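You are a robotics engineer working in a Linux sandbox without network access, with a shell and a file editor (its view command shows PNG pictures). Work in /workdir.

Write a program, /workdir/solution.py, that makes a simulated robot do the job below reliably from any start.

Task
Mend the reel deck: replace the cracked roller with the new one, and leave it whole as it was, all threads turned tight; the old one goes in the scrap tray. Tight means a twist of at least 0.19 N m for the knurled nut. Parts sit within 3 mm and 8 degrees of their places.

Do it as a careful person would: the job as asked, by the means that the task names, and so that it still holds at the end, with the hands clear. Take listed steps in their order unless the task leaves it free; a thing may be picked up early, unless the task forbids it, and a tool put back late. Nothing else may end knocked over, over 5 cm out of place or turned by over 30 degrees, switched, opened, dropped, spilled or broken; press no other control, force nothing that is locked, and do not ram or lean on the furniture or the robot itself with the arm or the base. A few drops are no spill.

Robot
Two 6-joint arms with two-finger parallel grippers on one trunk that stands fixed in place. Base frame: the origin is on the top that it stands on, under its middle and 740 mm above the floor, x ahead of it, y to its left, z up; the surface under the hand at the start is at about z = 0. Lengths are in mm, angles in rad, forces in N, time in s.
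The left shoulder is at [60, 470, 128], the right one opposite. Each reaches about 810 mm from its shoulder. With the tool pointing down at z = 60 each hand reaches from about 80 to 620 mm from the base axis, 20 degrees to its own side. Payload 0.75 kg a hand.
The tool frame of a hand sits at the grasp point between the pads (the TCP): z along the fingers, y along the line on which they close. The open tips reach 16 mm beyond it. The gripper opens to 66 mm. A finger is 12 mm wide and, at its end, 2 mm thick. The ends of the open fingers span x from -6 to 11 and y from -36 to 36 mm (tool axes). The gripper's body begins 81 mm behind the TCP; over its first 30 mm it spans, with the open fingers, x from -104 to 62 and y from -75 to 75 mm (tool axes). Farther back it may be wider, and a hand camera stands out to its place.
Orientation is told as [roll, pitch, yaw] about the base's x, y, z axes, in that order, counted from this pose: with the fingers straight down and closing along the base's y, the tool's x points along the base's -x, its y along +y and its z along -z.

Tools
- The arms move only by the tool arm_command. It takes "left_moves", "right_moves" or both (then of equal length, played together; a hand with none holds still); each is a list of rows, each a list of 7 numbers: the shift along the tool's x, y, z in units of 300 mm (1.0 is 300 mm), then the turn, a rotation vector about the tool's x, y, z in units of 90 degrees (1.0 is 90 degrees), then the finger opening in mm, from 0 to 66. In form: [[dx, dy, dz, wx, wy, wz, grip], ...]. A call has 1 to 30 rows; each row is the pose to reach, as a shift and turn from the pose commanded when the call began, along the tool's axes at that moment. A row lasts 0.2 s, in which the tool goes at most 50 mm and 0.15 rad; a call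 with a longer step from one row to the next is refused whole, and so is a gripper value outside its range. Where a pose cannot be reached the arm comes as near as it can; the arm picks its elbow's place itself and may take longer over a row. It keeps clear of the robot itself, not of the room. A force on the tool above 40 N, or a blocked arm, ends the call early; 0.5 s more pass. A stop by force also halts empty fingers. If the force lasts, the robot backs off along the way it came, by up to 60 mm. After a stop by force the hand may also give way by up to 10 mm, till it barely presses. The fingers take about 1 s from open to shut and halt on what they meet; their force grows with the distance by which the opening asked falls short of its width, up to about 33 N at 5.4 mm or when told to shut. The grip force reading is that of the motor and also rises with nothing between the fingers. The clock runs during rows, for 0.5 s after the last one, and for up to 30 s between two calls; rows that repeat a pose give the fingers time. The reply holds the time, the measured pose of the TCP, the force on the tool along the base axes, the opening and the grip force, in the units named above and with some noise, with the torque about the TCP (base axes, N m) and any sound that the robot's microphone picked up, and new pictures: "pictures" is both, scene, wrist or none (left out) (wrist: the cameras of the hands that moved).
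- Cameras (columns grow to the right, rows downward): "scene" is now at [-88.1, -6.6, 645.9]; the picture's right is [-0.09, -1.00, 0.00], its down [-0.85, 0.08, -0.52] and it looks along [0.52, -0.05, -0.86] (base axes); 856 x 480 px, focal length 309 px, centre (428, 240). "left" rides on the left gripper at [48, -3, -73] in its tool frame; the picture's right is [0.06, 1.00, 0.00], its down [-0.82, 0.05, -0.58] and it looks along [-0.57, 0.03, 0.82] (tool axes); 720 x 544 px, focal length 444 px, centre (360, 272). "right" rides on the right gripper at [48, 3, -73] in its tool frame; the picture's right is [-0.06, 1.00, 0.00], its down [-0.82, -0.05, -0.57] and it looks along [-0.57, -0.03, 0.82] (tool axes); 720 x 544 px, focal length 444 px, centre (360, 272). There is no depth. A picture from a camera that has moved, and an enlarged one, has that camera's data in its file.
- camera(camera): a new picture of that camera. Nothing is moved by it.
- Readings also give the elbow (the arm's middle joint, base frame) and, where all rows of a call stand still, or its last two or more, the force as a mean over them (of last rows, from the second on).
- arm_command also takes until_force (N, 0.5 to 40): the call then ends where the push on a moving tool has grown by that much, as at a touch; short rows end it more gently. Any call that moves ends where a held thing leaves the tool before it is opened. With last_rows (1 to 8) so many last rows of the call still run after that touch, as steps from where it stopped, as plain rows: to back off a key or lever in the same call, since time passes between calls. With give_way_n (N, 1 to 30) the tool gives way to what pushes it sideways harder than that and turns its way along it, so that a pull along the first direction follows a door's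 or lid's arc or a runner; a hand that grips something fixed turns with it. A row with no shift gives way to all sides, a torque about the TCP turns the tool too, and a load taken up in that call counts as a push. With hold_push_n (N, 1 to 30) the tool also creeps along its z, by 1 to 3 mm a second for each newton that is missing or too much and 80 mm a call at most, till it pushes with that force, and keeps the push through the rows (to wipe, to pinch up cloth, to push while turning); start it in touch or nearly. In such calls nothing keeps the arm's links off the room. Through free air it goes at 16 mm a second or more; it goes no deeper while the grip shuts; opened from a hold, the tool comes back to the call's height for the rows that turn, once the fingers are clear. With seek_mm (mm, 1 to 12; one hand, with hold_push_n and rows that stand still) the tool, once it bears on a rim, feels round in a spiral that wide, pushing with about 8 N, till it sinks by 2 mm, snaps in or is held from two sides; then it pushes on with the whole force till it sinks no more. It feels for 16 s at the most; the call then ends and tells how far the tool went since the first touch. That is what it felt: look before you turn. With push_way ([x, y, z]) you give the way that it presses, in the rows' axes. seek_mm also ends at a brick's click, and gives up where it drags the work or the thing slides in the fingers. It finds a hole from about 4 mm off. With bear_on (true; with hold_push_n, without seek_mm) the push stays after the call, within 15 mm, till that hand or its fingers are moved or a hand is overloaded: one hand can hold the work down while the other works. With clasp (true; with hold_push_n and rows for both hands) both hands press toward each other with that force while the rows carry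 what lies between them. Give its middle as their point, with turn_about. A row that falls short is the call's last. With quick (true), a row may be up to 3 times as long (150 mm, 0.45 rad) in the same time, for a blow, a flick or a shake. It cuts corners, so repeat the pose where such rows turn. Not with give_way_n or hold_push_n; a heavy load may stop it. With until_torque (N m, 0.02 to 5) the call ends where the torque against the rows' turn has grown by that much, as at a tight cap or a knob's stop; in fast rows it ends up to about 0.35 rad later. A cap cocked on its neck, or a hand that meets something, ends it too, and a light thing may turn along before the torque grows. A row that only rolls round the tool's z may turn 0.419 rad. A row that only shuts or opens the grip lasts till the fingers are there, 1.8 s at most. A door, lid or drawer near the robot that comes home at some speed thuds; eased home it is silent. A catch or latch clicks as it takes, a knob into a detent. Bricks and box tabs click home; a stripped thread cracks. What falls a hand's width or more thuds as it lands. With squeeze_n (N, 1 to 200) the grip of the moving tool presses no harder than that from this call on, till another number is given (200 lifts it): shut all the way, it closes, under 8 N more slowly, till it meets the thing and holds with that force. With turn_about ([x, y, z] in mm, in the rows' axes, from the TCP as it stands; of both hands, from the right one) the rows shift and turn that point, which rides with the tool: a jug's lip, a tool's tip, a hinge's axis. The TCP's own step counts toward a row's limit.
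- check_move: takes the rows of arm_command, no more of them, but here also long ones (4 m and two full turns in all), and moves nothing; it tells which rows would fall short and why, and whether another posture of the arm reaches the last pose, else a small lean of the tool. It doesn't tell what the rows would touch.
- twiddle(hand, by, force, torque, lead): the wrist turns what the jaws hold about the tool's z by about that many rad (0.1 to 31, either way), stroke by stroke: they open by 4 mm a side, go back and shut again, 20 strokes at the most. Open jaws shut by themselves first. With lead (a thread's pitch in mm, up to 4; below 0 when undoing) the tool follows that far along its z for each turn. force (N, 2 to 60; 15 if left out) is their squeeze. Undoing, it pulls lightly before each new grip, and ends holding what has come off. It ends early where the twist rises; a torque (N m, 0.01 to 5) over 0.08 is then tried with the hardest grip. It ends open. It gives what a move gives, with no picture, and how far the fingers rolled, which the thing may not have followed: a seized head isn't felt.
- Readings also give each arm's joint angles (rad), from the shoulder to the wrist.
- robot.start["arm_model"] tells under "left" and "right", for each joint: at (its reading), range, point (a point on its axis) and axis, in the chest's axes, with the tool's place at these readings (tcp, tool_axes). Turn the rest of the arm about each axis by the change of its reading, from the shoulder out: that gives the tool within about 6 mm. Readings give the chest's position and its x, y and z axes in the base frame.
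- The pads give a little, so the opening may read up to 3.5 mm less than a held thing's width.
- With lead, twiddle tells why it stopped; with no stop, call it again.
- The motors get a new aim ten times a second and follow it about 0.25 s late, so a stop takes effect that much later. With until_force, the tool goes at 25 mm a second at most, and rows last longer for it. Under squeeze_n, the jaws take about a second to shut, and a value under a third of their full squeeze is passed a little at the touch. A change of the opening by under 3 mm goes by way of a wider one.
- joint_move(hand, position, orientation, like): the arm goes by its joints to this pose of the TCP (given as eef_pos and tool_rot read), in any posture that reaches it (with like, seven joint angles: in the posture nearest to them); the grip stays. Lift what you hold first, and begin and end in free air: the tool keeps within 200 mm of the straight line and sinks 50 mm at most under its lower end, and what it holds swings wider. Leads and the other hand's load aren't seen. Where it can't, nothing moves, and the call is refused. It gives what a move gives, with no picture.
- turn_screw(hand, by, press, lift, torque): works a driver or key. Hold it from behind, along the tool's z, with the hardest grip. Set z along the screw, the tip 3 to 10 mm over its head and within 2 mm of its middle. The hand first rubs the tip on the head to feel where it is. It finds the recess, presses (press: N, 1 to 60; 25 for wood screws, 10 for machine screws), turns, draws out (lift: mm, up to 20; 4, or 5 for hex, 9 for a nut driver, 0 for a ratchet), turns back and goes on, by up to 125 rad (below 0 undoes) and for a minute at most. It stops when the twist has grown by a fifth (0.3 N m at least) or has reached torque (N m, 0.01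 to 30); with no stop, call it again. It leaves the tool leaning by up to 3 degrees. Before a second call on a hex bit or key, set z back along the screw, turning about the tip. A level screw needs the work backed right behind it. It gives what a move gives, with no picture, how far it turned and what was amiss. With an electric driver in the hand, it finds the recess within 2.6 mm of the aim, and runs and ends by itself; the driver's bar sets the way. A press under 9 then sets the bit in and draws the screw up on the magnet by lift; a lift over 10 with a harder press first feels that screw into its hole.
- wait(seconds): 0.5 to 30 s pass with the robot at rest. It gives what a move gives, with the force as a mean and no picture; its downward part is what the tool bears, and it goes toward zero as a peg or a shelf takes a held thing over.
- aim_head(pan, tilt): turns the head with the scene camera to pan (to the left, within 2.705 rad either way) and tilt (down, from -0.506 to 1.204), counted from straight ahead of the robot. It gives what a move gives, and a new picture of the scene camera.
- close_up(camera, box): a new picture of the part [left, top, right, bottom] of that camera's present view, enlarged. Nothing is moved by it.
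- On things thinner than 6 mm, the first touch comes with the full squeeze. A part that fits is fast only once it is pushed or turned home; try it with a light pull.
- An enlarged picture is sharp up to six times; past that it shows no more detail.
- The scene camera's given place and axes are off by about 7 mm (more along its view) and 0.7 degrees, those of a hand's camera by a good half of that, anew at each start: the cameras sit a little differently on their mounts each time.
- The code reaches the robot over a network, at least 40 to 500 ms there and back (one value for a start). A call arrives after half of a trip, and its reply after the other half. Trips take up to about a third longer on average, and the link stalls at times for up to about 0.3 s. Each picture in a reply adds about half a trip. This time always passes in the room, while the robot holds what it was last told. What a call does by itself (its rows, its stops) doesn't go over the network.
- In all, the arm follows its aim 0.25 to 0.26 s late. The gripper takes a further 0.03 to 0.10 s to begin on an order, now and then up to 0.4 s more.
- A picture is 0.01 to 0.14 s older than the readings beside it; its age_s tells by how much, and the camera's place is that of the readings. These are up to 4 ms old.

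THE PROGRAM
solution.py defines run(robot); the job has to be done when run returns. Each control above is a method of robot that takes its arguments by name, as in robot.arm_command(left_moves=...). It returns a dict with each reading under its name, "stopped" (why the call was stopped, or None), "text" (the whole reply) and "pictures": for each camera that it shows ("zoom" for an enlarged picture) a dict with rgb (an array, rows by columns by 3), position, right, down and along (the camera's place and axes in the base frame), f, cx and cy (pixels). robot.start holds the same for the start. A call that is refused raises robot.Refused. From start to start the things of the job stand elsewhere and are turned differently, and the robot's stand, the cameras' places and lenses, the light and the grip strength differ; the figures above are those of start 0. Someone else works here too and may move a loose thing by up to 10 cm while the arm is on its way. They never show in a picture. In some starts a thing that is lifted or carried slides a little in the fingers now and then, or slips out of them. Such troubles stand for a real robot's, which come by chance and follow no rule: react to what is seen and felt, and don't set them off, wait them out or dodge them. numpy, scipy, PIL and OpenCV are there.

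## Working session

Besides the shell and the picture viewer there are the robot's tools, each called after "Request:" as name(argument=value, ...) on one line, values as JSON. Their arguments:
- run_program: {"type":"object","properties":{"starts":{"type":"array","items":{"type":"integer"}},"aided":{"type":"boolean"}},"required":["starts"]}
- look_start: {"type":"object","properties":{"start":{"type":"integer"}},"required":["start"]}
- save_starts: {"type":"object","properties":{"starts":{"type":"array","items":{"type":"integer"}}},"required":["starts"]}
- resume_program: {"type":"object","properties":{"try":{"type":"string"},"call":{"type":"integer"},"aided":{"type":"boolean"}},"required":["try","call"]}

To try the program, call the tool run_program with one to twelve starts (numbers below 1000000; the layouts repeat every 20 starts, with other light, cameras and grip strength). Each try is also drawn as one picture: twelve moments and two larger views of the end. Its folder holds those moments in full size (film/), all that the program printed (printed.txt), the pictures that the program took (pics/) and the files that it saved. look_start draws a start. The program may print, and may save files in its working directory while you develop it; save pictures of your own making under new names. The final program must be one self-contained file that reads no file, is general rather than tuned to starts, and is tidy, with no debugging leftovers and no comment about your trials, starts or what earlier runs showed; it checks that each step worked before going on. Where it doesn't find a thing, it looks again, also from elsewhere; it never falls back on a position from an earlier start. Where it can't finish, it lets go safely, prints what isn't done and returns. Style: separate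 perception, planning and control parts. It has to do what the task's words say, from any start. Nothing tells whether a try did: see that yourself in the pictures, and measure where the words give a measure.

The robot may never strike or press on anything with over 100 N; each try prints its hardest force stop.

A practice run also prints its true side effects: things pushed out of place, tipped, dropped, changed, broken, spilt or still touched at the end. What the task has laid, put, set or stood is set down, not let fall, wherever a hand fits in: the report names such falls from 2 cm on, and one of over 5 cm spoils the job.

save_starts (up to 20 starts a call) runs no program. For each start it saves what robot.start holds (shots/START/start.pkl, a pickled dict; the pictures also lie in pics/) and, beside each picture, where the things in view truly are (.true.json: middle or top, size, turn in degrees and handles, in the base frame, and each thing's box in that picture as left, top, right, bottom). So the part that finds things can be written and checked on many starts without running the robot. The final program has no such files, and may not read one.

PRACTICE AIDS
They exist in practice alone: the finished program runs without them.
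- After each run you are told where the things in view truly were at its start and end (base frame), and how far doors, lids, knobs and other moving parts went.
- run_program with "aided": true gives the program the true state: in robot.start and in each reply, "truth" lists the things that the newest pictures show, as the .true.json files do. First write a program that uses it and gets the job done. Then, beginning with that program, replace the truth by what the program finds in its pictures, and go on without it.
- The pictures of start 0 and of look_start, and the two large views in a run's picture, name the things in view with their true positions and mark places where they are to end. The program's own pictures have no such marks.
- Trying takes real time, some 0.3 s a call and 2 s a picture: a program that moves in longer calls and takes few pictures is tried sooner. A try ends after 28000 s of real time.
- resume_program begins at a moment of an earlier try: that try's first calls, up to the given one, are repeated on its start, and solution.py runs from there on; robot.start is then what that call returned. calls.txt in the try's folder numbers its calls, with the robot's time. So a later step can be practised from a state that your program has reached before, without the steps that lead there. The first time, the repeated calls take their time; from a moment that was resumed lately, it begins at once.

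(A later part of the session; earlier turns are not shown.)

```bash
cd /workdir && wc -l src/*.py && cat dev/mk.sh && cat src/a_geom.py src/b_vision.py
```

```text
  136 src/a_geom.py
  280 src/b_vision.py
  254 src/c_things.py
  138 src/d_plan.py
  201 src/e_hand.py
  254 src/f_job.py
  357 src/g_mend.py
 1620 total
#!/bin/bash
# mk.sh -> traced build;  mk.sh final -> clean build;  mk.sh eN eM -> traced + dev/eN.py ...
cd /workdir
if [ "$1" = final ]; then cat src/[a-z]_*.py > solution.py
else cat src/[a-z]_*.py dev/trace.py $(for e in "$@"; do echo dev/$e.py; done) > solution.py; fi
python3 -c "import solution"; wc -l solution.py
"""Replace the cracked pinch roller of the reel deck.

Lengths are in mm, angles in rad. Poses are 4 x 4 matrices in the base frame.
The file has four parts: geometry, perception, planning and control.
"""
import contextlib
import copy
import itertools
from dataclasses import dataclass

import cv2
import numpy as np
from scipy.spatial.transform import Rotation


class Trouble(Exception):
    """A step could not be done."""


class DeckMoved(Trouble):
    """The deck is no longer where it was seen."""


# ---------------------------------------------------------------- geometry

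TOOL_DOWN = np.diag([-1.0, 1.0, -1.0])
SIDE = {"right": 1, "left": -1}
UPPER_ARM, FOREARM, WRIST, ELBOW_BEND = 305.9, 300.0, 199.75, 0.1974
TIP = 16.0


def turn(axis, angle):
    c, s = np.cos(angle), np.sin(angle)
    i, j = {"x": (1, 2), "y": (2, 0), "z": (0, 1)}[axis]
    m = np.eye(3)
    m[i, i], m[i, j], m[j, i], m[j, j] = c, -s, s, c
    return m


def from_rotvec(vector):
    return Rotation.from_rotvec(vector).as_matrix()


def to_rotvec(matrix):
    return Rotation.from_matrix(matrix).as_rotvec()


def pose(position=(0, 0, 0), axes=None):
    m = np.eye(4)
    m[:3, 3] = position
    if axes is not None:
        m[:3, :3] = axes
    return m


def inverse(p):
    return pose(-p[:3, :3].T @ p[:3, 3], p[:3, :3].T)


def apply(p, points):
    return np.asarray(points, float) @ p[:3, :3].T + p[:3, 3]


def shifted(p, shift):
    return pose(p[:3, 3] + shift, p[:3, :3])


def raised(p, height):
    return shifted(p, (0, 0, height))


def at_height(p, height):
    return raised(p, height - p[2, 3])


def upright(position, yaw=0.0):
    return pose(position, turn("z", yaw))


def pointing_down(position, yaw=0.0):
    return pose(position, turn("z", yaw) @ TOOL_DOWN)


def yaw_of(p):
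    return float(np.arctan2(-p[0, 1], p[1, 1]))


def lean_of(p):
    return float(np.arccos(min(1.0, abs(p[2, 2]))))


def wrapped(angle, period=2 * np.pi):
    return (angle + period / 2) % period - period / 2


def between(a, b, share):
    axes = from_rotvec(share * to_rotvec(b[:3, :3] @ a[:3, :3].T)) @ a[:3, :3]
    return pose(a[:3, 3] + share * (b[:3, 3] - a[:3, 3]), axes)


def gap(a, b):
    """Distance and angle between two poses."""
    return (float(np.linalg.norm(a[:3, 3] - b[:3, 3])),
            float(np.linalg.norm(to_rotvec(a[:3, :3].T @ b[:3, :3]))))


def shoulder(side):
    return np.array([60.0, -470.0 * SIDE[side], 128.0])


def tool_pose(side, q):
    s = SIDE[side]
    heading = turn("z", s * q[0])
    fore = heading @ turn("y", q[1] + q[2])
    axes = fore @ turn("z", s * q[3]) @ turn("y", q[4]) @ turn("z", s * q[5])
    upper = heading @ turn("y", q[1] + ELBOW_BEND)
    return pose(shoulder(side) + UPPER_ARM * upper[:, 2] + FOREARM * fore[:, 2] + WRIST * axes[:, 2], axes)


def joint_angles(side, tool):
    """Elbow-up joint angles for a tool pose; a pose too far away gives the stretched arm."""
    s = SIDE[side]
    w = tool[:3, 3] - WRIST * tool[:3, 2] - shoulder(side)
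    heading = np.arctan2(w[1], w[0])
    elbow = np.arccos(np.clip((w @ w - UPPER_ARM ** 2 - FOREARM ** 2) / (2 * UPPER_ARM * FOREARM), -1, 0.995))
    upper = np.arctan2(np.hypot(w[0], w[1]), w[2]) - np.arctan2(
        FOREARM * np.sin(elbow), UPPER_ARM + FOREARM * np.cos(elbow))
    rest = (turn("z", heading) @ turn("y", upper + elbow)).T @ tool[:3, :3]
    a, b, c = Rotation.from_matrix(rest).as_euler("ZYZ")
    return np.array([s * heading, upper - ELBOW_BEND, elbow + ELBOW_BEND, s * a, b, s * c])


def reachable(side, tool):
    q = joint_angles(side, tool)
    return q[1] > -1.2 and 0.42 < q[2] < 2.7 and abs(q[3]) < 2.0 and 0.3 < q[4] < 2.1 and abs(q[5]) < 2.9


# -------------------------------------------------------------- perception

DARK, TEAL, FAINT_TEAL, WOOD, LINE, RING, ANY = range(7)


class View:
    """A picture with the pose that its camera is believed to have."""

    def __init__(self, picture, camera=None):
        self.rgb = picture["rgb"]
        self.f = picture["f"]
        self.centre = np.array([picture["cx"], picture["cy"]]) - 0.5
        u, _, v = np.linalg.svd(np.c_[picture["right"], picture["down"], picture["along"]])
        self.told = pose(picture["position"], u @ v)
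        self.camera = self.told if camera is None else camera
        smooth = cv2.GaussianBlur(self.rgb.astype(np.float32), (0, 0), 0.8)
        log = np.log(smooth + 12)
        self.light = smooth.mean(2)
        self.shade = log.mean(2)
        self.green = log[..., 1] - log[..., 0]
        self.warm = log[..., 0] - log[..., 2]
        self.hidden = np.zeros(self.light.shape, np.uint8)

    def within(self, frame):
        """The same view for poses that are told in another frame."""
        view = copy.copy(self)
        view.camera = inverse(frame) @ self.camera
        return view

    def grain(self):
        """At each pixel, the cosine and sine of twice the edge's angle, or zero where there is no edge."""
        dy, dx = np.gradient(cv2.GaussianBlur(np.dstack([self.shade, self.green, self.warm]), (0, 0), 1.3), axis=(0, 1))
        grain = np.dstack([(dx * dx - dy * dy).sum(2), (2 * dx * dy).sum(2)])
        grain /= (dx * dx + dy * dy).sum(2, keepdims=True) + 0.025 ** 2
        grain[self.hidden > 0] = grain[[0, -1]] = grain[:, [0, -1]] = 0
        return grain

    def sample(self, image, points):
        last = np.array(self.light.shape[::-1]) - 1
        u, v = np.moveaxis(np.clip(np.round(self.project(points)), 0, last).astype(int), -1, 0)
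        return image[v, u]

    def project(self, points):
        c = apply(inverse(self.camera), points)
        return self.centre + self.f * c[..., :2] / np.maximum(c[..., 2:], 1.0)

    def on_plane(self, pixels, height):
        """Where the rays through these pixels meet a level plane."""
        flat = (np.asarray(pixels, float) - self.centre) / self.f
        rays = np.concatenate([flat, np.ones(flat.shape[:-1] + (1,))], -1) @ self.camera[:3, :3].T
        return self.camera[:3, 3] + rays * (height - self.camera[2, 3]) / np.minimum(rays[..., 2:], -1e-3)

    def shows(self, points, margin=4):
        uv = self.project(points)
        h, w = self.light.shape
        inside = (uv >= margin).all(-1) & (uv[..., 0] < w - 1 - margin) & (uv[..., 1] < h - 1 - margin)
        return inside & (self.sample(self.hidden, points) == 0) & (apply(inverse(self.camera), points)[..., 2] > 20)

    def silhouette(self, *solids):
        """The pixels within the hulls of these sets of points, as far as they are not hidden."""
        drawn = np.zeros(self.hidden.shape, np.uint8)
        for points in solids:
            uv = np.clip(np.round(self.project(points)), -5000, 5000).astype(np.int32)
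            cv2.fillConvexPoly(drawn, cv2.convexHull(uv), 1)
        return drawn & ~self.hidden

    def hide(self, *solids):
        self.hidden = self.hidden | self.silhouette(*solids)


class Outline:
    """Points on the edges of a thing, in its own frame.

    Each row holds a point, the edge's direction, the outward normal, the kind
    of contrast, and the depth of the wall under it. A wall that faces the
    camera shows its foot as the silhouette, one that faces away its top.
    """

    def __init__(self, *parts):
        self.rows = np.vstack([p.rows if isinstance(p, Outline) else p for p in parts])

    def seen_from(self, eye):
        rows = self.rows.copy()
        rows[:, 2] -= rows[:, 10] * facing(rows, eye)
        return rows


class RoundOutline:
    """The edges of a stack of discs (radius, foot, top), with rings on its end faces."""

    def __init__(self, discs, rings):
        self.discs, self.rings = discs, rings

    def seen_from(self, eye):
        rows = []
        for radius, foot, top in self.discs:
            for z, face_shows in ((foot, eye[2] < foot), (top, eye[2] > top)):
                rim = round_edge((0, 0, z), radius, round(3 * radius), ANY)
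                rows.append(rim[facing(rim, eye) | face_shows])
            if np.hypot(*eye[:2]) > 1.5 * radius:
                for s in (1, -1):
                    n = turn("z", np.arctan2(eye[1], eye[0]) + s * np.arccos(radius / np.hypot(*eye[:2])))[:, 0]
                    rows.append(line_edge(radius * n + (0, 0, foot + 2), radius * n + (0, 0, top - 2), 4, n, ANY))
        rows = np.vstack(rows + self.rings)
        rays = (eye - rows[:, :3]) / np.linalg.norm(eye - rows[:, :3], axis=1, keepdims=True)
        toward_eye = rows[:, :3] + np.arange(2.5, 30, 2)[:, None, None] * rays
        off_axis, z = np.hypot(toward_eye[..., 0], toward_eye[..., 1]), toward_eye[..., 2]
        hidden = sum((off_axis < radius - 0.3) & (z > foot) & (z < top) for radius, foot, top in self.discs)
        return rows[~hidden.any(0)]


def facing(rows, eye):
    return ((eye - rows[:, :3]) * rows[:, 6:9]).sum(1) > 0


def line_edge(a, b, count, normal, kind, wall=0.0):
    a, b = np.array(a, float), np.array(b, float)
    rest = np.r_[(b - a) / np.linalg.norm(b - a), normal, kind, wall]
    return np.c_[np.linspace(a, b, count), np.tile(rest, (count, 1))]


def round_edge(centre, radius, count, kind, wall=0.0):
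    angle = np.arange(count) * 2 * np.pi / count
    normal = np.c_[np.cos(angle), np.sin(angle), 0 * angle]
    along = np.c_[-np.sin(angle), np.cos(angle), 0 * angle]
    return np.c_[centre + radius * normal, along, normal, np.tile([kind, wall], (count, 1))]


def box_edges(x0, x1, y0, y1, z, spacing, kind, wall=0.0, corner=2.5):
    nx, ny = (max(3, round(d / spacing)) for d in (x1 - x0, y1 - y0))
    return np.vstack(
        [line_edge((x, y0 + corner, z), (x, y1 - corner, z), ny, (s, 0, 0), kind, wall) for x, s in ((x0, -1), (x1, 1))]
        + [line_edge((x0 + corner, y, z), (x1 - corner, y, z), nx, (0, s, 0), kind, wall) for y, s in ((y0, -1), (y1, 1))])


def edges_in(view, outline, place):
    """The outline's visible points, with their pixels, their outward normals in the picture and their kinds."""
    rows = outline.seen_from(apply(inverse(place), view.camera[:3, 3]))
    points, along, normals = apply(place, rows[:, :3]), rows[:, 3:6] @ place[:3, :3].T, rows[:, 6:9] @ place[:3, :3].T
    uv = view.project(points)
    tangent = view.project(points + 0.2 * along) - uv
    n = np.c_[tangent[:, 1], -tangent[:, 0]]
    n /= np.linalg.norm(n, axis=1, keepdims=True) + 1e-9
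    outward = ((view.project(points + 0.2 * normals) - uv) * n).sum(1, keepdims=True) >= 0
    return points, uv, np.where(outward, n, -n), rows[:, 9].astype(int)


def find_edges(view, outline, place, reach):
    """Search across each edge point for the expected contrast, up to `reach` pixels away."""
    points, uv, n, kind = edges_in(view, outline, place)
    steps = np.arange(-reach - 2, reach + 2.01, 0.5)
    profiles = 0
    for aside in (-1.5, 0, 1.5):
        at = ((uv + aside * n[:, ::-1] * (-1, 1))[:, None] + steps[:, None] * n[:, None]).astype(np.float32)
        profiles += np.array([cv2.remap(c, at[..., 0], at[..., 1], cv2.INTER_LINEAR, borderMode=cv2.BORDER_REPLICATE)
                              for c in (view.light, view.shade, view.green, view.warm)]) / 3
    light, shade, green, warm = profiles[:, :, 6:-2] - profiles[:, :, 2:-6]
    light = light / (profiles[0].max(1, keepdims=True) + 12)
    valley = (profiles[1, :, :-8] + profiles[1, :, 8:]) / 2 - profiles[1, :, 4:-4]
    score = np.choose(kind[:, None], [
        1.5 * light, -1.5 * green, -4 * green, -warm, 1.5 * valley, -1.5 * valley,
        np.sqrt(shade ** 2 + green ** 2 + warm ** 2)])
    best = np.clip(score.argmax(1), 1, score.shape[1] - 2)
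    a, b, c = (score[np.arange(len(best)), best + k] for k in (-1, 0, 1))
    offset = steps[4:-4][best] + 0.5 * np.clip((a - c) / (2 * np.minimum(a - 2 * b + c, -1e-6)), -1, 1)
    shown = view.shows(points)
    return points, uv + offset[:, None] * n, n, shown & (b > 0.12) & (b >= a) & (b >= c), shown


class Fit:
    """The pose of a thing, with how many of its edge points were found and how many are in view."""

    def __init__(self, place, found=0, shown=0):
        self.place, self.found, self.shown = place, found, shown
        self.quality = found - shown / 2

    def good(self, count, share):
        return self.found >= count and self.found >= share * self.shown


def align(view, outline, guess, spread, pivot=None, start=None, reaches=(10, 6, 4, 3, 3), slack=1.2):
    """Fit the pose of an outline to a picture.

    `spread` tells how far it may be from `guess`: three turns about `pivot`, then three shifts.
    """
    pivot = apply(inverse(guess), guess[:3, 3] if pivot is None else pivot)
    weight = np.asarray(spread, float) ** -2
    place = guess if start is None else start
    axes, eye = view.camera[:3, :3], view.camera[:3, 3]
    for reach in reaches:
        points, pixels, n, ok, shown = find_edges(view, outline, place, reach)
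        local, pixels, n = apply(inverse(place), points[ok]), pixels[ok], n[ok]
        for _ in range(6):
            points, middle = apply(place, local), apply(place, pivot)
            c = (points - eye) @ axes
            miss = ((view.centre + view.f * c[:, :2] / c[:, 2:] - pixels) * n).sum(1)
            slope = view.f / c[:, 2:] * np.c_[n, -(n * c[:, :2]).sum(1) / c[:, 2]] @ axes.T
            jacobian = np.c_[np.cross(points - middle, slope), slope]
            trust = (1 + (miss / max(slack, reach / 2.5)) ** 2) ** -2
            back = np.r_[to_rotvec(guess[:3, :3] @ place[:3, :3].T), apply(guess, pivot) - middle]
            step = np.linalg.solve(jacobian.T @ (jacobian * trust[:, None]) + np.diag(weight),
                                   weight * back - jacobian.T @ (trust * miss))
            place = pose(middle + step[3:], from_rotvec(step[:3])) @ pose(-middle) @ place
    return Fit(place, int((np.abs(miss) < slack).sum()), int(shown.sum()))


def likely_poses(view, outline, places, shifts, keep=4):
    """Try each place with each shift, and keep those whose outlines follow the picture's edges best."""
    grain, found = view.grain(), []
    for place in places:
        points, _, n, _ = edges_in(view, outline, place)
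        expected = np.c_[n[:, 0] ** 2 - n[:, 1] ** 2, 2 * n[:, 0] * n[:, 1]]
        votes = np.einsum("spc,pc->s", view.sample(grain, points + shifts[:, None]), expected) / len(n)
        found.append((votes.max(), shifted(place, shifts[votes.argmax()])))
    return [place for _, place in sorted(found, key=lambda f: -f[0])[:keep]]


def grid(*axes):
    """All shifts within a box; each axis is told by its half width and its step."""
    steps = [step * np.arange(-round(half / step), round(half / step) + 1) for half, step in axes]
    return np.stack(np.meshgrid(*steps), -1).reshape(-1, len(axes))


def rough_poses(view, outline, guess, span=72, keep=4):
    """Likely poses when the guess may be many pixels off: slide, turn and scale the outline over the picture."""
    shrink, pad = 4, 60
    fields = {}
    for kind, channel in ((DARK, view.shade), (TEAL, -view.green), (WOOD, -view.warm)):
        small = cv2.resize(channel, None, fx=1 / shrink, fy=1 / shrink, interpolation=cv2.INTER_AREA)
        g = np.stack(np.gradient(cv2.GaussianBlur(small, (0, 0), 0.9))[::-1], -1)
        g = g / (np.linalg.norm(g, axis=-1, keepdims=True) + 0.05) * (view.hidden[::shrink, ::shrink, None] == 0)
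        fields[kind] = np.pad(g, ((pad, pad), (pad, pad), (0, 0)))
    s = span // shrink
    distance = np.linalg.norm(guess[:3, 3] - view.camera[:3, 3])
    found = []
    for roll in np.linspace(-0.12, 0.12, 7):
        for nearer in np.linspace(-0.06, 0.06, 5):
            place = view.camera @ upright((0, 0, nearer * distance), roll) @ inverse(view.camera) @ guess
            _, uv, normals, kinds = edges_in(view, outline, place)
            votes = np.zeros((2 * s + 1, 2 * s + 1))
            for (u, v), n, kind in zip(np.round((uv + 0.5) / shrink - 0.5).astype(int) + pad, normals, kinds):
                if kind in fields and s <= u < fields[kind].shape[1] - s and s <= v < fields[kind].shape[0] - s:
                    votes += np.maximum(fields[kind][v - s:v + s + 1, u - s:u + s + 1] @ n, 0) ** 2
            dv, du = (np.array(np.unravel_index(votes.argmax(), votes.shape)) - s) * shrink / view.f
            slide = view.camera @ pose(axes=from_rotvec((-dv, du, 0))) @ inverse(view.camera)
            found.append((votes.max(), slide @ place))
    return [place for _, place in sorted(found, key=lambda f: -f[0])[:keep]]


def finger_outline(opening):
    edges = (((5, 0, 16.2), (-3, -0.1, 15.9), 6, (0, -1, 0.3)),
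             ((-3.73, 0.55, 10), (-21.19, 5.44, -38), 14, (0, -1, 0)),
             ((8.75, 2.81, 14), (14.47, 14.85, -14), 14, (1, 0, 1)))
    out = np.array([0, opening / 2, 0])
    return Outline(*[line_edge((a + out) * (1, s, 1), (b + out) * (1, s, 1), count, np.multiply(n, (1, s, 1)), DARK)
                     for s in (1, -1) for a, b, count, n in edges])


def hide_fingers(view, tool, opening):
    hull = np.array([(7, -1, 17), (-7.5, -1, 17), (10, 3, 17), (-26, 5, -48), (18, 18, -17), (24, 4, -25),
                     (24, 75, -36), (-26, 75, -48), (-10, 75, -70), (-20, 7, -70)], float)
    for s in (1, -1):
        view.hide(apply(tool, (hull + (0, opening / 2, 0)) * (1, s, 1)))


def find_mount(picture, told_mount, opening):
    """The pose of a hand's camera in its tool frame, from the silhouettes of the fingers."""
    view = View(picture, np.eye(4))
    outline, guess = finger_outline(opening), inverse(told_mount)
    points, _, n, _ = edges_in(view, outline, guess)
    g = np.stack(np.gradient(cv2.GaussianBlur(view.shade, (0, 0), 3))[::-1], -1)
    g /= np.linalg.norm(g, axis=-1, keepdims=True) + 0.03
    shifts = grid((9, 1), (9, 1), (20, 2))
    uv = np.round(view.project(points + shifts[:, None])).astype(int)
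    votes = (g[uv[..., 1].clip(0, g.shape[0] - 1), uv[..., 0].clip(0, g.shape[1] - 1)] * n).sum(-1).clip(0).sum(1)
    fit = align(view, outline, guess, (0.015, 0.015, 0.015, 8, 8, 18), pivot=np.zeros(3),
                start=shifted(guess, shifts[votes.argmax()]), reaches=(8, 5, 3, 3))
    return Fit(inverse(fit.place), fit.found, fit.shown)
```

```bash
cd /workdir && cat src/c_things.py src/d_plan.py
```

```text
@dataclass(frozen=True)
class Shape:
    """A kind of part. Its frame lies in its foot."""

    outline: object
    size: tuple
    pinch: float
    waist: float
    colour: object
    ups: tuple = (0.0,)

    @property
    def is_round(self):
        return isinstance(self.outline, RoundOutline)

    def solids(self, place, margin=0.0):
        """The part in this pose, as the corners of a few convex pieces."""
        if self.is_round:
            return [apply(place, np.vstack([round_edge((0, 0, z), radius + margin, 20, ANY)[:, :3] for z in ends]))
                    for radius, *ends in self.outline.discs]
        return [corners(place, np.add(size, (2 * margin, 2 * margin, 0))) for size in (COVER_PLATE, COVER_RIDGE)]


def is_brass(shade, green, warm):
    return warm + green > 0.22


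def is_black(shade, green, warm):
    return (shade < -0.45) & (shade + 1.2 * warm < -0.85) & (green < 0.33)


def is_brown(shade, green, warm):
    return (np.abs(warm - green - 0.4 * shade - 0.62) < 0.24) & (green < -0.08)


def is_teal(shade, green, warm):
    return green > 0.33


def is_red(shade, green, warm):
    return green < -0.42


def is_bare(shade, green, warm):
    return (np.abs(green - 0.08 * shade) < 0.055) & (np.abs(warm) < 0.19) & (shade > -0.8)


# The deck's frame lies under its middle, with x toward the reels.
PLATE = 62.6
DECK_SIZE = (234.0, 270.0, PLATE)
STUDS = {"left": np.array([-42.0, 75.0, 93.0]), "right": np.array([-42.0, -75.0, 93.0])}
NUT_STANDS = {"left": np.array([8.0, 68.0, PLATE]), "right": np.array([8.0, -68.0, PLATE])}
STUD_TOP, PITCH, THREAD = 104.0, 1.0, 6.0
COVER_SEAT = np.array([-42.0, 0.0, 80.0])
COVER_PLATE, COVER_RIDGE = (56.0, 184.0, 13.0), (24.0, 70.0, 27.0)
PIN, PIN_TOP = np.array([-42.0, -25.0, 66.0]), 85.0
TRAY_SIZE, TRAY_FLOOR = (130.0, 170.0, 30.0), 4.0
PALE_WOOD = (4.95, -0.18, 0.5)
BENCH = ((-40.0, 560.0), (-600.0, 600.0))

DECK = Outline(
    box_edges(81.0, 101.5, -17.5, 17.5, PLATE, 4.4, DARK),
    box_edges(-108.2, -81.1, -112.6, -55.6, PLATE, 4.4, LINE),
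    *[round_edge((60.4, s * 70.25, 67.5), 29.9, 32, DARK, 3.7) for s in (1, -1)],
    *[round_edge((60.4, s * 70.25, 69.0), 23.0, 24, RING) for s in (1, -1)],
    *[line_edge((-105, s * 125.5, 62.1), (105, s * 125.5, 62.1), 24, (0, -s, 0), WOOD) for s in (1, -1)],
    *[line_edge((x, y - 7, 67.7), (x, y + 7, 67.7), 4, (s, 0, 0), DARK, 3.5)
      for y in np.arange(5) * 25 - 4.85 for x, s in ((-105.0, -1), (-87.6, 1))],
    *[line_edge((-101, y, 67.7), (-91, y, 67.7), 4, (0, s, 0), DARK, 3.5) for y, s in ((-15.85, -1), (106.15, 1))])
COVER_RIM = Outline(
    line_edge((28, -88, 13), (28, 88, 13), 36, (1, 0, 0), TEAL, 3),
    *[line_edge((-25, s * 92, 13), (25, s * 92, 13), 16, (0, s, 0), TEAL, 3) for s in (1, -1)],
    *[line_edge((-28, s * 67, 13), (-28, s * 89, 13), 8, (-1, 0, 0), TEAL, 3) for s in (1, -1)])
CLOSED_DECK = Outline(DECK, COVER_RIM.rows + np.r_[COVER_SEAT, np.zeros(8)])
COVER_OUTLINE = Outline(
    COVER_RIM, line_edge((-28, -58, 13), (-28, 58, 13), 24, (-1, 0, 0), TEAL, 11.6),
    *[line_edge((-8, s * 35.1, 25), (8, s * 35.1, 25), 8, (0, s, 0), FAINT_TEAL, 12) for s in (1, -1)],
    *[round_edge((0, s * 75, 13), 3.7, 8, ANY) for s in (1, -1)])
NUT_OUTLINE = RoundOutline([(7.7, 0.3, 9), (12.7, 9, 23)], [
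    round_edge((0, 0, 1.1), 3.2, 24, DARK), round_edge((0, 0, 22.9), 3.55, 24, DARK)])
ROLLER_OUTLINE = RoundOutline([(15, 0, 18)], [
    round_edge((0, 0, z), radius, 16, ANY) for radius, z in ((8, -0.1), (8, 18.1), (3.3, 1.2), (3.3, 16.8))])

COVER = Shape(COVER_OUTLINE, (56, 184, 27), 20, 23, is_teal, (-0.35, 0.0, 0.35))
NUT = Shape(NUT_OUTLINE, (26, 26, 23), 14, 25, is_brass, (0.0, 1.1, np.pi / 2, np.pi))
NEW_ROLLER = Shape(ROLLER_OUTLINE, (30, 30, 18), 10, 29.5, is_black, (0.0, np.pi / 2))
OLD_ROLLER = Shape(ROLLER_OUTLINE, (30, 30, 18), 10, 29.5, is_brown, (0.0, np.pi / 2))


def tint(view, blur=0.5):
    """The picture's shade, green and warm, counted from the colour that pale wood has in it."""
    channels = np.dstack([view.shade, view.green, view.warm])
    samples = channels[::8, ::8].reshape(-1, 3)
    wooden = samples[(np.abs(samples - PALE_WOOD) < (0.6, 0.11, 0.19)).all(1)]
    return np.moveaxis(cv2.GaussianBlur(channels, (0, 0), blur) - np.median([*wooden, *[PALE_WOOD] * 99], 0), -1, 0)


def colour_mask(view, colour, near):
    """The pixels that have this colour, without small gaps and slivers, for things as far away as a point."""
    mask, scale = colour(*tint(view)).astype(np.uint8), view.f / np.linalg.norm(near - view.camera[:3, 3])
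    for operation, reach in ((cv2.MORPH_CLOSE, 3.0), (cv2.MORPH_OPEN, 1.0)):
        width = 2 * int(np.clip(reach * scale, 1, 12)) + 1
        mask = cv2.morphologyEx(mask, operation, cv2.getStructuringElement(cv2.MORPH_ELLIPSE, (width, width)))
    return mask & ~view.hidden


def bare_bench(view, step=4.0):
    """Points on the bench, and how far round each of them it is seen to be empty."""
    points = np.stack(np.meshgrid(*[np.arange(*ends, step) for ends in BENCH], [0.0], indexing="ij"), -1)[:, :, 0]
    bare = (view.shows(points) & view.sample(is_bare(*tint(view, 2.0)), points)).astype(np.uint8)
    bare = cv2.morphologyEx(bare, cv2.MORPH_CLOSE, np.ones((3, 3)))
    return points, step * cv2.distanceTransform(np.pad(bare, 1), cv2.DIST_L2, 5)[1:-1, 1:-1]


def corners(place, size):
    return apply(place, np.array(list(itertools.product((-0.5, 0.5), (-0.5, 0.5), (0, 1)))) * size)


def over(frame, size, points, margin=0.0):
    return (np.abs(apply(inverse(frame), points)[..., :2]) < np.array(size[:2]) / 2 + margin).all(-1)


def patches(view, colour, size, level):
    """Level poses of the patches that have this colour and about this size, if they rest at `level`."""
    mask, found = colour_mask(view, colour, view.camera[:3, 3] * (1, 1, 0)), []
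    for contour in cv2.findContours(mask, cv2.RETR_LIST, cv2.CHAIN_APPROX_NONE)[0]:
        points = view.on_plane(contour[:, 0], level + size[2] / 2)[:, :2].astype(np.float32)
        middle, (width, length), degrees = cv2.minAreaRect(points)
        if width > length:
            width, length, degrees = length, width, degrees + 90
        fits = all(0.6 * want - 5 < got < 1.2 * want + 22 for got, want in zip((width, length), size))
        if fits and all(low < at < high for at, (low, high) in zip(middle, BENCH)):
            found.append(upright((*middle, level), wrapped(np.radians(degrees), np.pi)))
    return found


def top_of(block):
    return block[0][2, 3] + block[1][2]


def level_under(point, supports):
    return max([0.0] + [top_of(block) for block in supports if over(*block, point, -12)])


def rough_places(view, shape, supports):
    """Where a part may lie: on one of these blocks, or on the bench where none of them hides it."""
    found = []
    for block in [*supports, (pose(), (np.inf, np.inf, 5.0))]:
        for place in patches(view, shape.colour, shape.size, top_of(block)):
            pixel = view.project(place[:3, 3] + (0, 0, shape.size[2] / 2))
            hidden = any(over(*b, view.on_plane(pixel, top_of(b) + 10), -15) for b in supports if top_of(b) > top_of(block))
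            if over(*block, place[:3, 3], 5) and not hidden:
                found.append(place)
    return found


def rough_decks(view):
    return [cover @ pose(-COVER_SEAT) for cover in patches(view, is_teal, COVER.size, COVER_SEAT[2])]


def fit_deck(view, outline, guess, doubt, pivot):
    """Fit the deck; `doubt` tells by how many mm the guess may be off, with turns about `pivot` to match."""
    starts = rough_poses(view, outline, guess) if doubt > 5 else [guess]
    spread = (doubt / 200,) * 3 + (doubt,) * 3
    return max((align(view, outline, guess, spread, pivot, start) for start in starts), key=lambda f: f.found)


def best_fit(view, shape, starts, spread, slack=1.2):
    fits = [align(view, shape.outline, start, spread, apply(start, (0, 0, shape.pinch)), reaches=reaches, slack=slack)
            for start in starts for reaches in ((4, 3, 3), (12, 8, 5, 3, 3))]
    return max(fits, key=lambda f: f.quality)


def fit_held(view, shape, hold):
    """The pose of a part in the fingers, where it may have slid and swung. The view is in the tool's frame."""
    spread, slack = (0.02, 0.1, 0.01, 3, 0.6, 3), 1.8 if shape.is_round else 1.2
    fit = best_fit(view, shape, [hold], spread, slack)
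    if fit.good(30, 0.72) and gap(fit.place, hold)[0] < 1:
        return fit
    pinch = pose(apply(hold, (0, 0, shape.pinch)))
    swung = [pinch @ pose(axes=turn("y", a)) @ inverse(pinch) @ hold for a in np.arange(-0.7, 0.71, 0.035)]
    starts = likely_poses(view, shape.outline, swung, grid((12, 1), (1, 1), (12, 1)))
    moved = best_fit(view, shape, starts, spread, slack)
    return moved if moved.quality > fit.quality + 4 * (gap(moved.place, hold)[1] > 0.2) else fit


def fit_resting(view, shape, guess, span):
    """The pose of a part that rests within `span` of the guess, turned about as the guess is."""
    turns = [0.0] if shape.is_round else np.arange(-span, span + 1, 2) / 100
    places = [pose(guess[:3, 3], turn("z", a) @ guess[:3, :3]) for a in turns]
    shifts = grid((span, 1), (span, 1), (span * 0.6, 2))
    starts = likely_poses(view, shape.outline, places, shifts)
    return best_fit(view, shape, [guess] + starts, (0.02, 0.02, 0.02, 4, 4, 4))


def fit_cover(view, guess):
    """The pose of the cover's rim, exact enough to find the studs. The view is in the deck's frame."""
    start = fit_resting(view, COVER, guess, 10).place
    return align(view, COVER_RIM, guess, (0.03, 0.004, 0.1, 9, 9, 9), apply(guess, (0, 0, 13)), start, (6, 4, 3, 3))


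def patch_near(view, shape, guess, span):
    """The pixels round the guess that have the part's colour."""
    middle, reach = apply(guess, (0, 0, shape.size[2] / 2)), span + shape.size[1] / 2 + 4
    window = view.silhouette(middle + round_edge((0, 0, 0), reach, 16, ANY)[:, :3] @ view.camera[:3, :3].T)
    return colour_mask(view, shape.colour, middle) & window


def overlap(a, b):
    return np.count_nonzero(a & b) / max(np.count_nonzero(a | b), 1)


def has_colour(view, shape, place):
    drawn = view.silhouette(*shape.solids(place))
    return overlap(drawn, drawn & patch_near(view, shape, place, 0)) > 0.2


def laid_over(view, shape, place, patch):
    """The pose shifted so that its silhouette has the middle and, within reason, the area of a patch."""
    wanted, eye = cv2.moments(patch), view.camera[:3, 3]
    for _ in range(3):
        drawn = cv2.moments(view.silhouette(*shape.solids(place)))
        if drawn["m00"] and wanted["m00"]:
            middle = apply(place, (0, 0, shape.size[2] / 2))
            pixel = view.project(middle) + [wanted[k] / wanted["m00"] - drawn[k] / drawn["m00"] for k in ("m10", "m01")]
            farther = np.clip(np.sqrt(drawn["m00"] / wanted["m00"]), 0.97, 1.02)
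            place = shifted(place, eye + farther * (view.on_plane(pixel, middle[2]) - eye) - middle)
    return place


def fit_anyhow(view, shape, guess, span):
    """The pose of a part that may lie near the guess in any way, by its edges and its patch of colour."""
    middle, patch = pose(apply(guess, (0, 0, shape.size[2] / 2))), patch_near(view, shape, guess, span)

    def likeness(place):
        return overlap(view.silhouette(*shape.solids(place)), patch)

    resting, fits = fit_resting(view, shape, guess, span), []
    if not shape.is_round and resting.good(30, 0.75):
        return resting
    for up in shape.ups:
        if shape.is_round:
            turns = [turn("z", a) @ turn("y", up) for a in np.arange(0, 2 * np.pi, 0.2 if np.sin(up) > 0.4 else 7)]
        else:
            turns = [turn("z", yaw_of(guess) + a) @ turn("x", b) @ turn("y", up)
                     for a in np.arange(-0.15, 0.16, 0.075) for b in np.arange(-0.3, 0.31, 0.1)]
        places = [middle @ pose(axes=axes) @ pose((0, 0, -shape.size[2] / 2)) for axes in turns]
        laid = sorted((laid_over(view, shape, place, patch) for place in places), key=likeness)[-3:]
        edged = likely_poses(view, shape.outline, places, grid((span, 1.5), (span, 1.5), (12, 4)), keep=2)
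        fits += [best_fit(view, shape, [start], (0.15, 0.15, 0.15, 4, 4, 4)) for start in laid + edged]
    return max([resting, *fits], key=lambda f: f.quality + 60 * likeness(f.place) + 3 * (f is resting))




# ---------------------------------------------------------------- planning

PINCH_DEPTH = 12.0
TRAVEL_HEIGHT, CARRY_HEIGHT = 160.0, 38.0
LEANS, PLUMB = (0.62, 0.74, -0.85, -0.95), (0.01, -0.01)
ROBOT_BLOCKS = [(pose(), (70, 70, 700)), *[(pose(shoulder(side) * (1, 1, 0)), (170, 170, 90)) for side in SIDE]]
DECK_BLOCKS = [((0, 0), DECK_SIZE), ((-96, 45), (18, 122, 68)), ((-30, 40), (17, 40, 79)), ((-23.5, -25), (6, 6, 83)),
               (PIN[:2], (6, 6, PIN_TOP)), *[(stud[:2], (6, 6, STUD_TOP)) for stud in STUDS.values()],
               *[((x, s * y), size) for s in (1, -1) for x, y, size in (
                   (60, 70, (60, 60, 69)), (60, 70, (8, 8, 85)), (-10, 110, (10, 10, 76)), (-42, 75, (10, 10, 90)))]]


def other(side):
    return "left" if side == "right" else "right"


def viewing_yaw(side):
    """With this yaw a hand's camera looks over the deck."""
    return 0.6 * SIDE[side]


def backed(tool, distance):
    return tool @ pose((0, 0, -distance))


def gripper_points(opening):
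    fingers = [(x, s * (opening / 2 + share * min(2 + back / 2, 42)), TIP - back) for back in np.arange(0, 97, 8)
               for x in (-4 - back / 3, 0, 7 + back / 4) for share in (0, 0.5, 1) for s in (1, -1)]
    body = [(x, y, z) for x in np.linspace(-104, 62, 9) for y in np.linspace(-75, 75, 7) for z in (-81, -111)]
    return np.array(fingers + body)


def clearances(tool, opening, blocks):
    """How far the gripper stays from the bench and from each block (a level pose with a size)."""
    points = apply(tool, gripper_points(opening))
    found = [points[:, 2].min()]
    for place, size in blocks:
        local = apply(inverse(place), points)
        out = np.c_[np.abs(local[:, :2]) - np.array(size[:2]) / 2, local[:, 2] - size[2]]
        found.append((np.linalg.norm(out.clip(0), axis=1) + out.max(1).clip(max=0)).min())
    return np.array(found)


def best_pose(hand, choices, opening, blocks, margin=0.0, approach=35.0):
    """Of these poses of a part and its pose in the fingers, the pair that suits the arm and leaves most room."""
    def cost(choice):
        tool = choice[0] @ inverse(choice[1])
        way = [tool, backed(tool, approach)]
        if lean_of(tool) > 0.3:
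            way.append(at_height(way[1], TRAVEL_HEIGHT))
        if not all(map(hand.reaches, way)):
            return np.inf
        room = np.min([clearances(p, opening, blocks) for p in way], 0)
        if room[0] < 0 or room[1:].min() < margin:
            return np.inf
        yaw = wrapped(yaw_of(tool) - viewing_yaw(hand.side))
        return 3 * (14 - room).clip(0).sum() + 5 * abs(yaw) + 40 * lean_of(tool)

    costs = [cost(choice) for choice in choices]
    return choices[np.argmin(costs)] if min(costs) < np.inf else None


def safe_height(tool, shape, hold, blocks):
    """The lowest height at which the tool and its load pass well over all that lies under them."""
    half, margin = np.array(shape.size) / 2, 8 + shape.size[1] / 15
    load = grid(*[(h, h / np.ceil(h / 14)) for h in half]) + (0, 0, half[2])
    points = apply(tool, np.vstack([apply(hold, load), gripper_points(shape.waist)]))
    rises = [CARRY_HEIGHT - points[:, 2].min()]
    for block in blocks:
        rises += list(top_of(block) + margin - points[over(*block, points, margin), 2])
    return min(4 * np.ceil((tool[2, 3] + max(rises)) / 4), TRAVEL_HEIGHT)


def low_way(start, goal, shape, hold, blocks):
    """The corners of a way that steps up and down with the things under it, so that a load cannot fall far."""
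    distance, angle = gap(start, goal)
    tools = [between(start, goal, share) for share in np.linspace(0, 1, 2 + int(distance / 6 + angle / 0.1))]
    heights = [safe_height(tool, shape, hold, blocks) for tool in tools]
    heights = np.minimum(np.maximum.accumulate(heights), np.maximum.accumulate(heights[::-1])[::-1])
    way = [at_height(start, heights[0])]
    for before, after, first, second in zip(tools, tools[1:], heights, heights[1:]):
        if first != second:
            way += [at_height(before if second > first else after, height) for height in (first, second)]
    return way + [at_height(goal, heights[-1])]


def hold_for(shape, swing=0.0, spin=0.0):
    """A part's pose in the fingers, with its axis swung away from theirs."""
    return pose((0, 0, PINCH_DEPTH), TOOL_DOWN @ turn("y", swing) @ turn("z", spin)) @ pose((0, 0, -shape.pinch))


def tilt_of(place):
    return float(np.arccos(np.clip(place[2, 2], -1, 1)))


def is_upright(hold):
    return tilt_of(pose(axes=TOOL_DOWN) @ hold) < 0.25


def spun(shape, place):
    """The poses in which a part looks the same."""
    return [place @ upright((0, 0, 0), a) for a in np.arange(32) * np.pi / 16] if shape.is_round else [place]


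def grasps(shape, place, leans=LEANS):
    """Ways to take a part. One that has fallen over is taken with the hand leaning toward its top."""
    if not shape.is_round:
        return [(place, hold_for(shape, spin=spin)) for spin in (np.pi / 2, -np.pi / 2)]
    tilt = tilt_of(place)
    if tilt < 0.6:
        return [(p, hold_for(shape)) for p in spun(shape, place)]
    if tilt > 2.6:
        return [(p, hold_for(shape, np.sign(lean) * np.pi - lean)) for p in spun(shape, place) for lean in leans]
    lying = upright(place[:3, 3], np.arctan2(place[1, 2], place[0, 2])) @ pose(axes=turn("y", tilt))
    return [(lying @ upright((0, 0, 0), np.pi * (lean < 0)), hold_for(shape, np.sign(lean) * tilt - lean))
            for lean in leans]


def rests(shape, hold):
    """The poses in which a held part can be set on the bench as far as the hand leans, the most upright first."""
    if not shape.is_round:
        return [pose()]
    swing = np.arctan2(-hold[0, 2], -hold[2, 2])
    heights = {0.0: shape.pinch, np.pi / 2: shape.size[0] / 2, np.pi: shape.size[2] - shape.pinch}
    return [pose((0, 0, height), turn("y", np.sign(swing) * tilt)) @ pose((0, 0, -shape.pinch))
            for tilt, height in heights.items() if abs(abs(swing) - tilt) < 1.15]


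def free_spots(points, room, shape, near, level_axes):
    """Spots with room for the part and the fingers, the nearest first."""
    step = points[1, 0, 0] - points[0, 0, 0]
    for along in np.linspace(-1, 1, 5) * (shape.size[1] - shape.size[0]) / 2:
        shift = np.round(along * level_axes[:2, 1] / step).astype(int)
        room = np.minimum(room, np.roll(room, shift, (0, 1)))
    cost = (np.linalg.norm(points[..., :2] - near, axis=-1) + 15 * (44 - room).clip(0))[room > 33]
    return [pose(spot, level_axes) for spot in points[room > 33][np.argsort(cost)][::3]]
```

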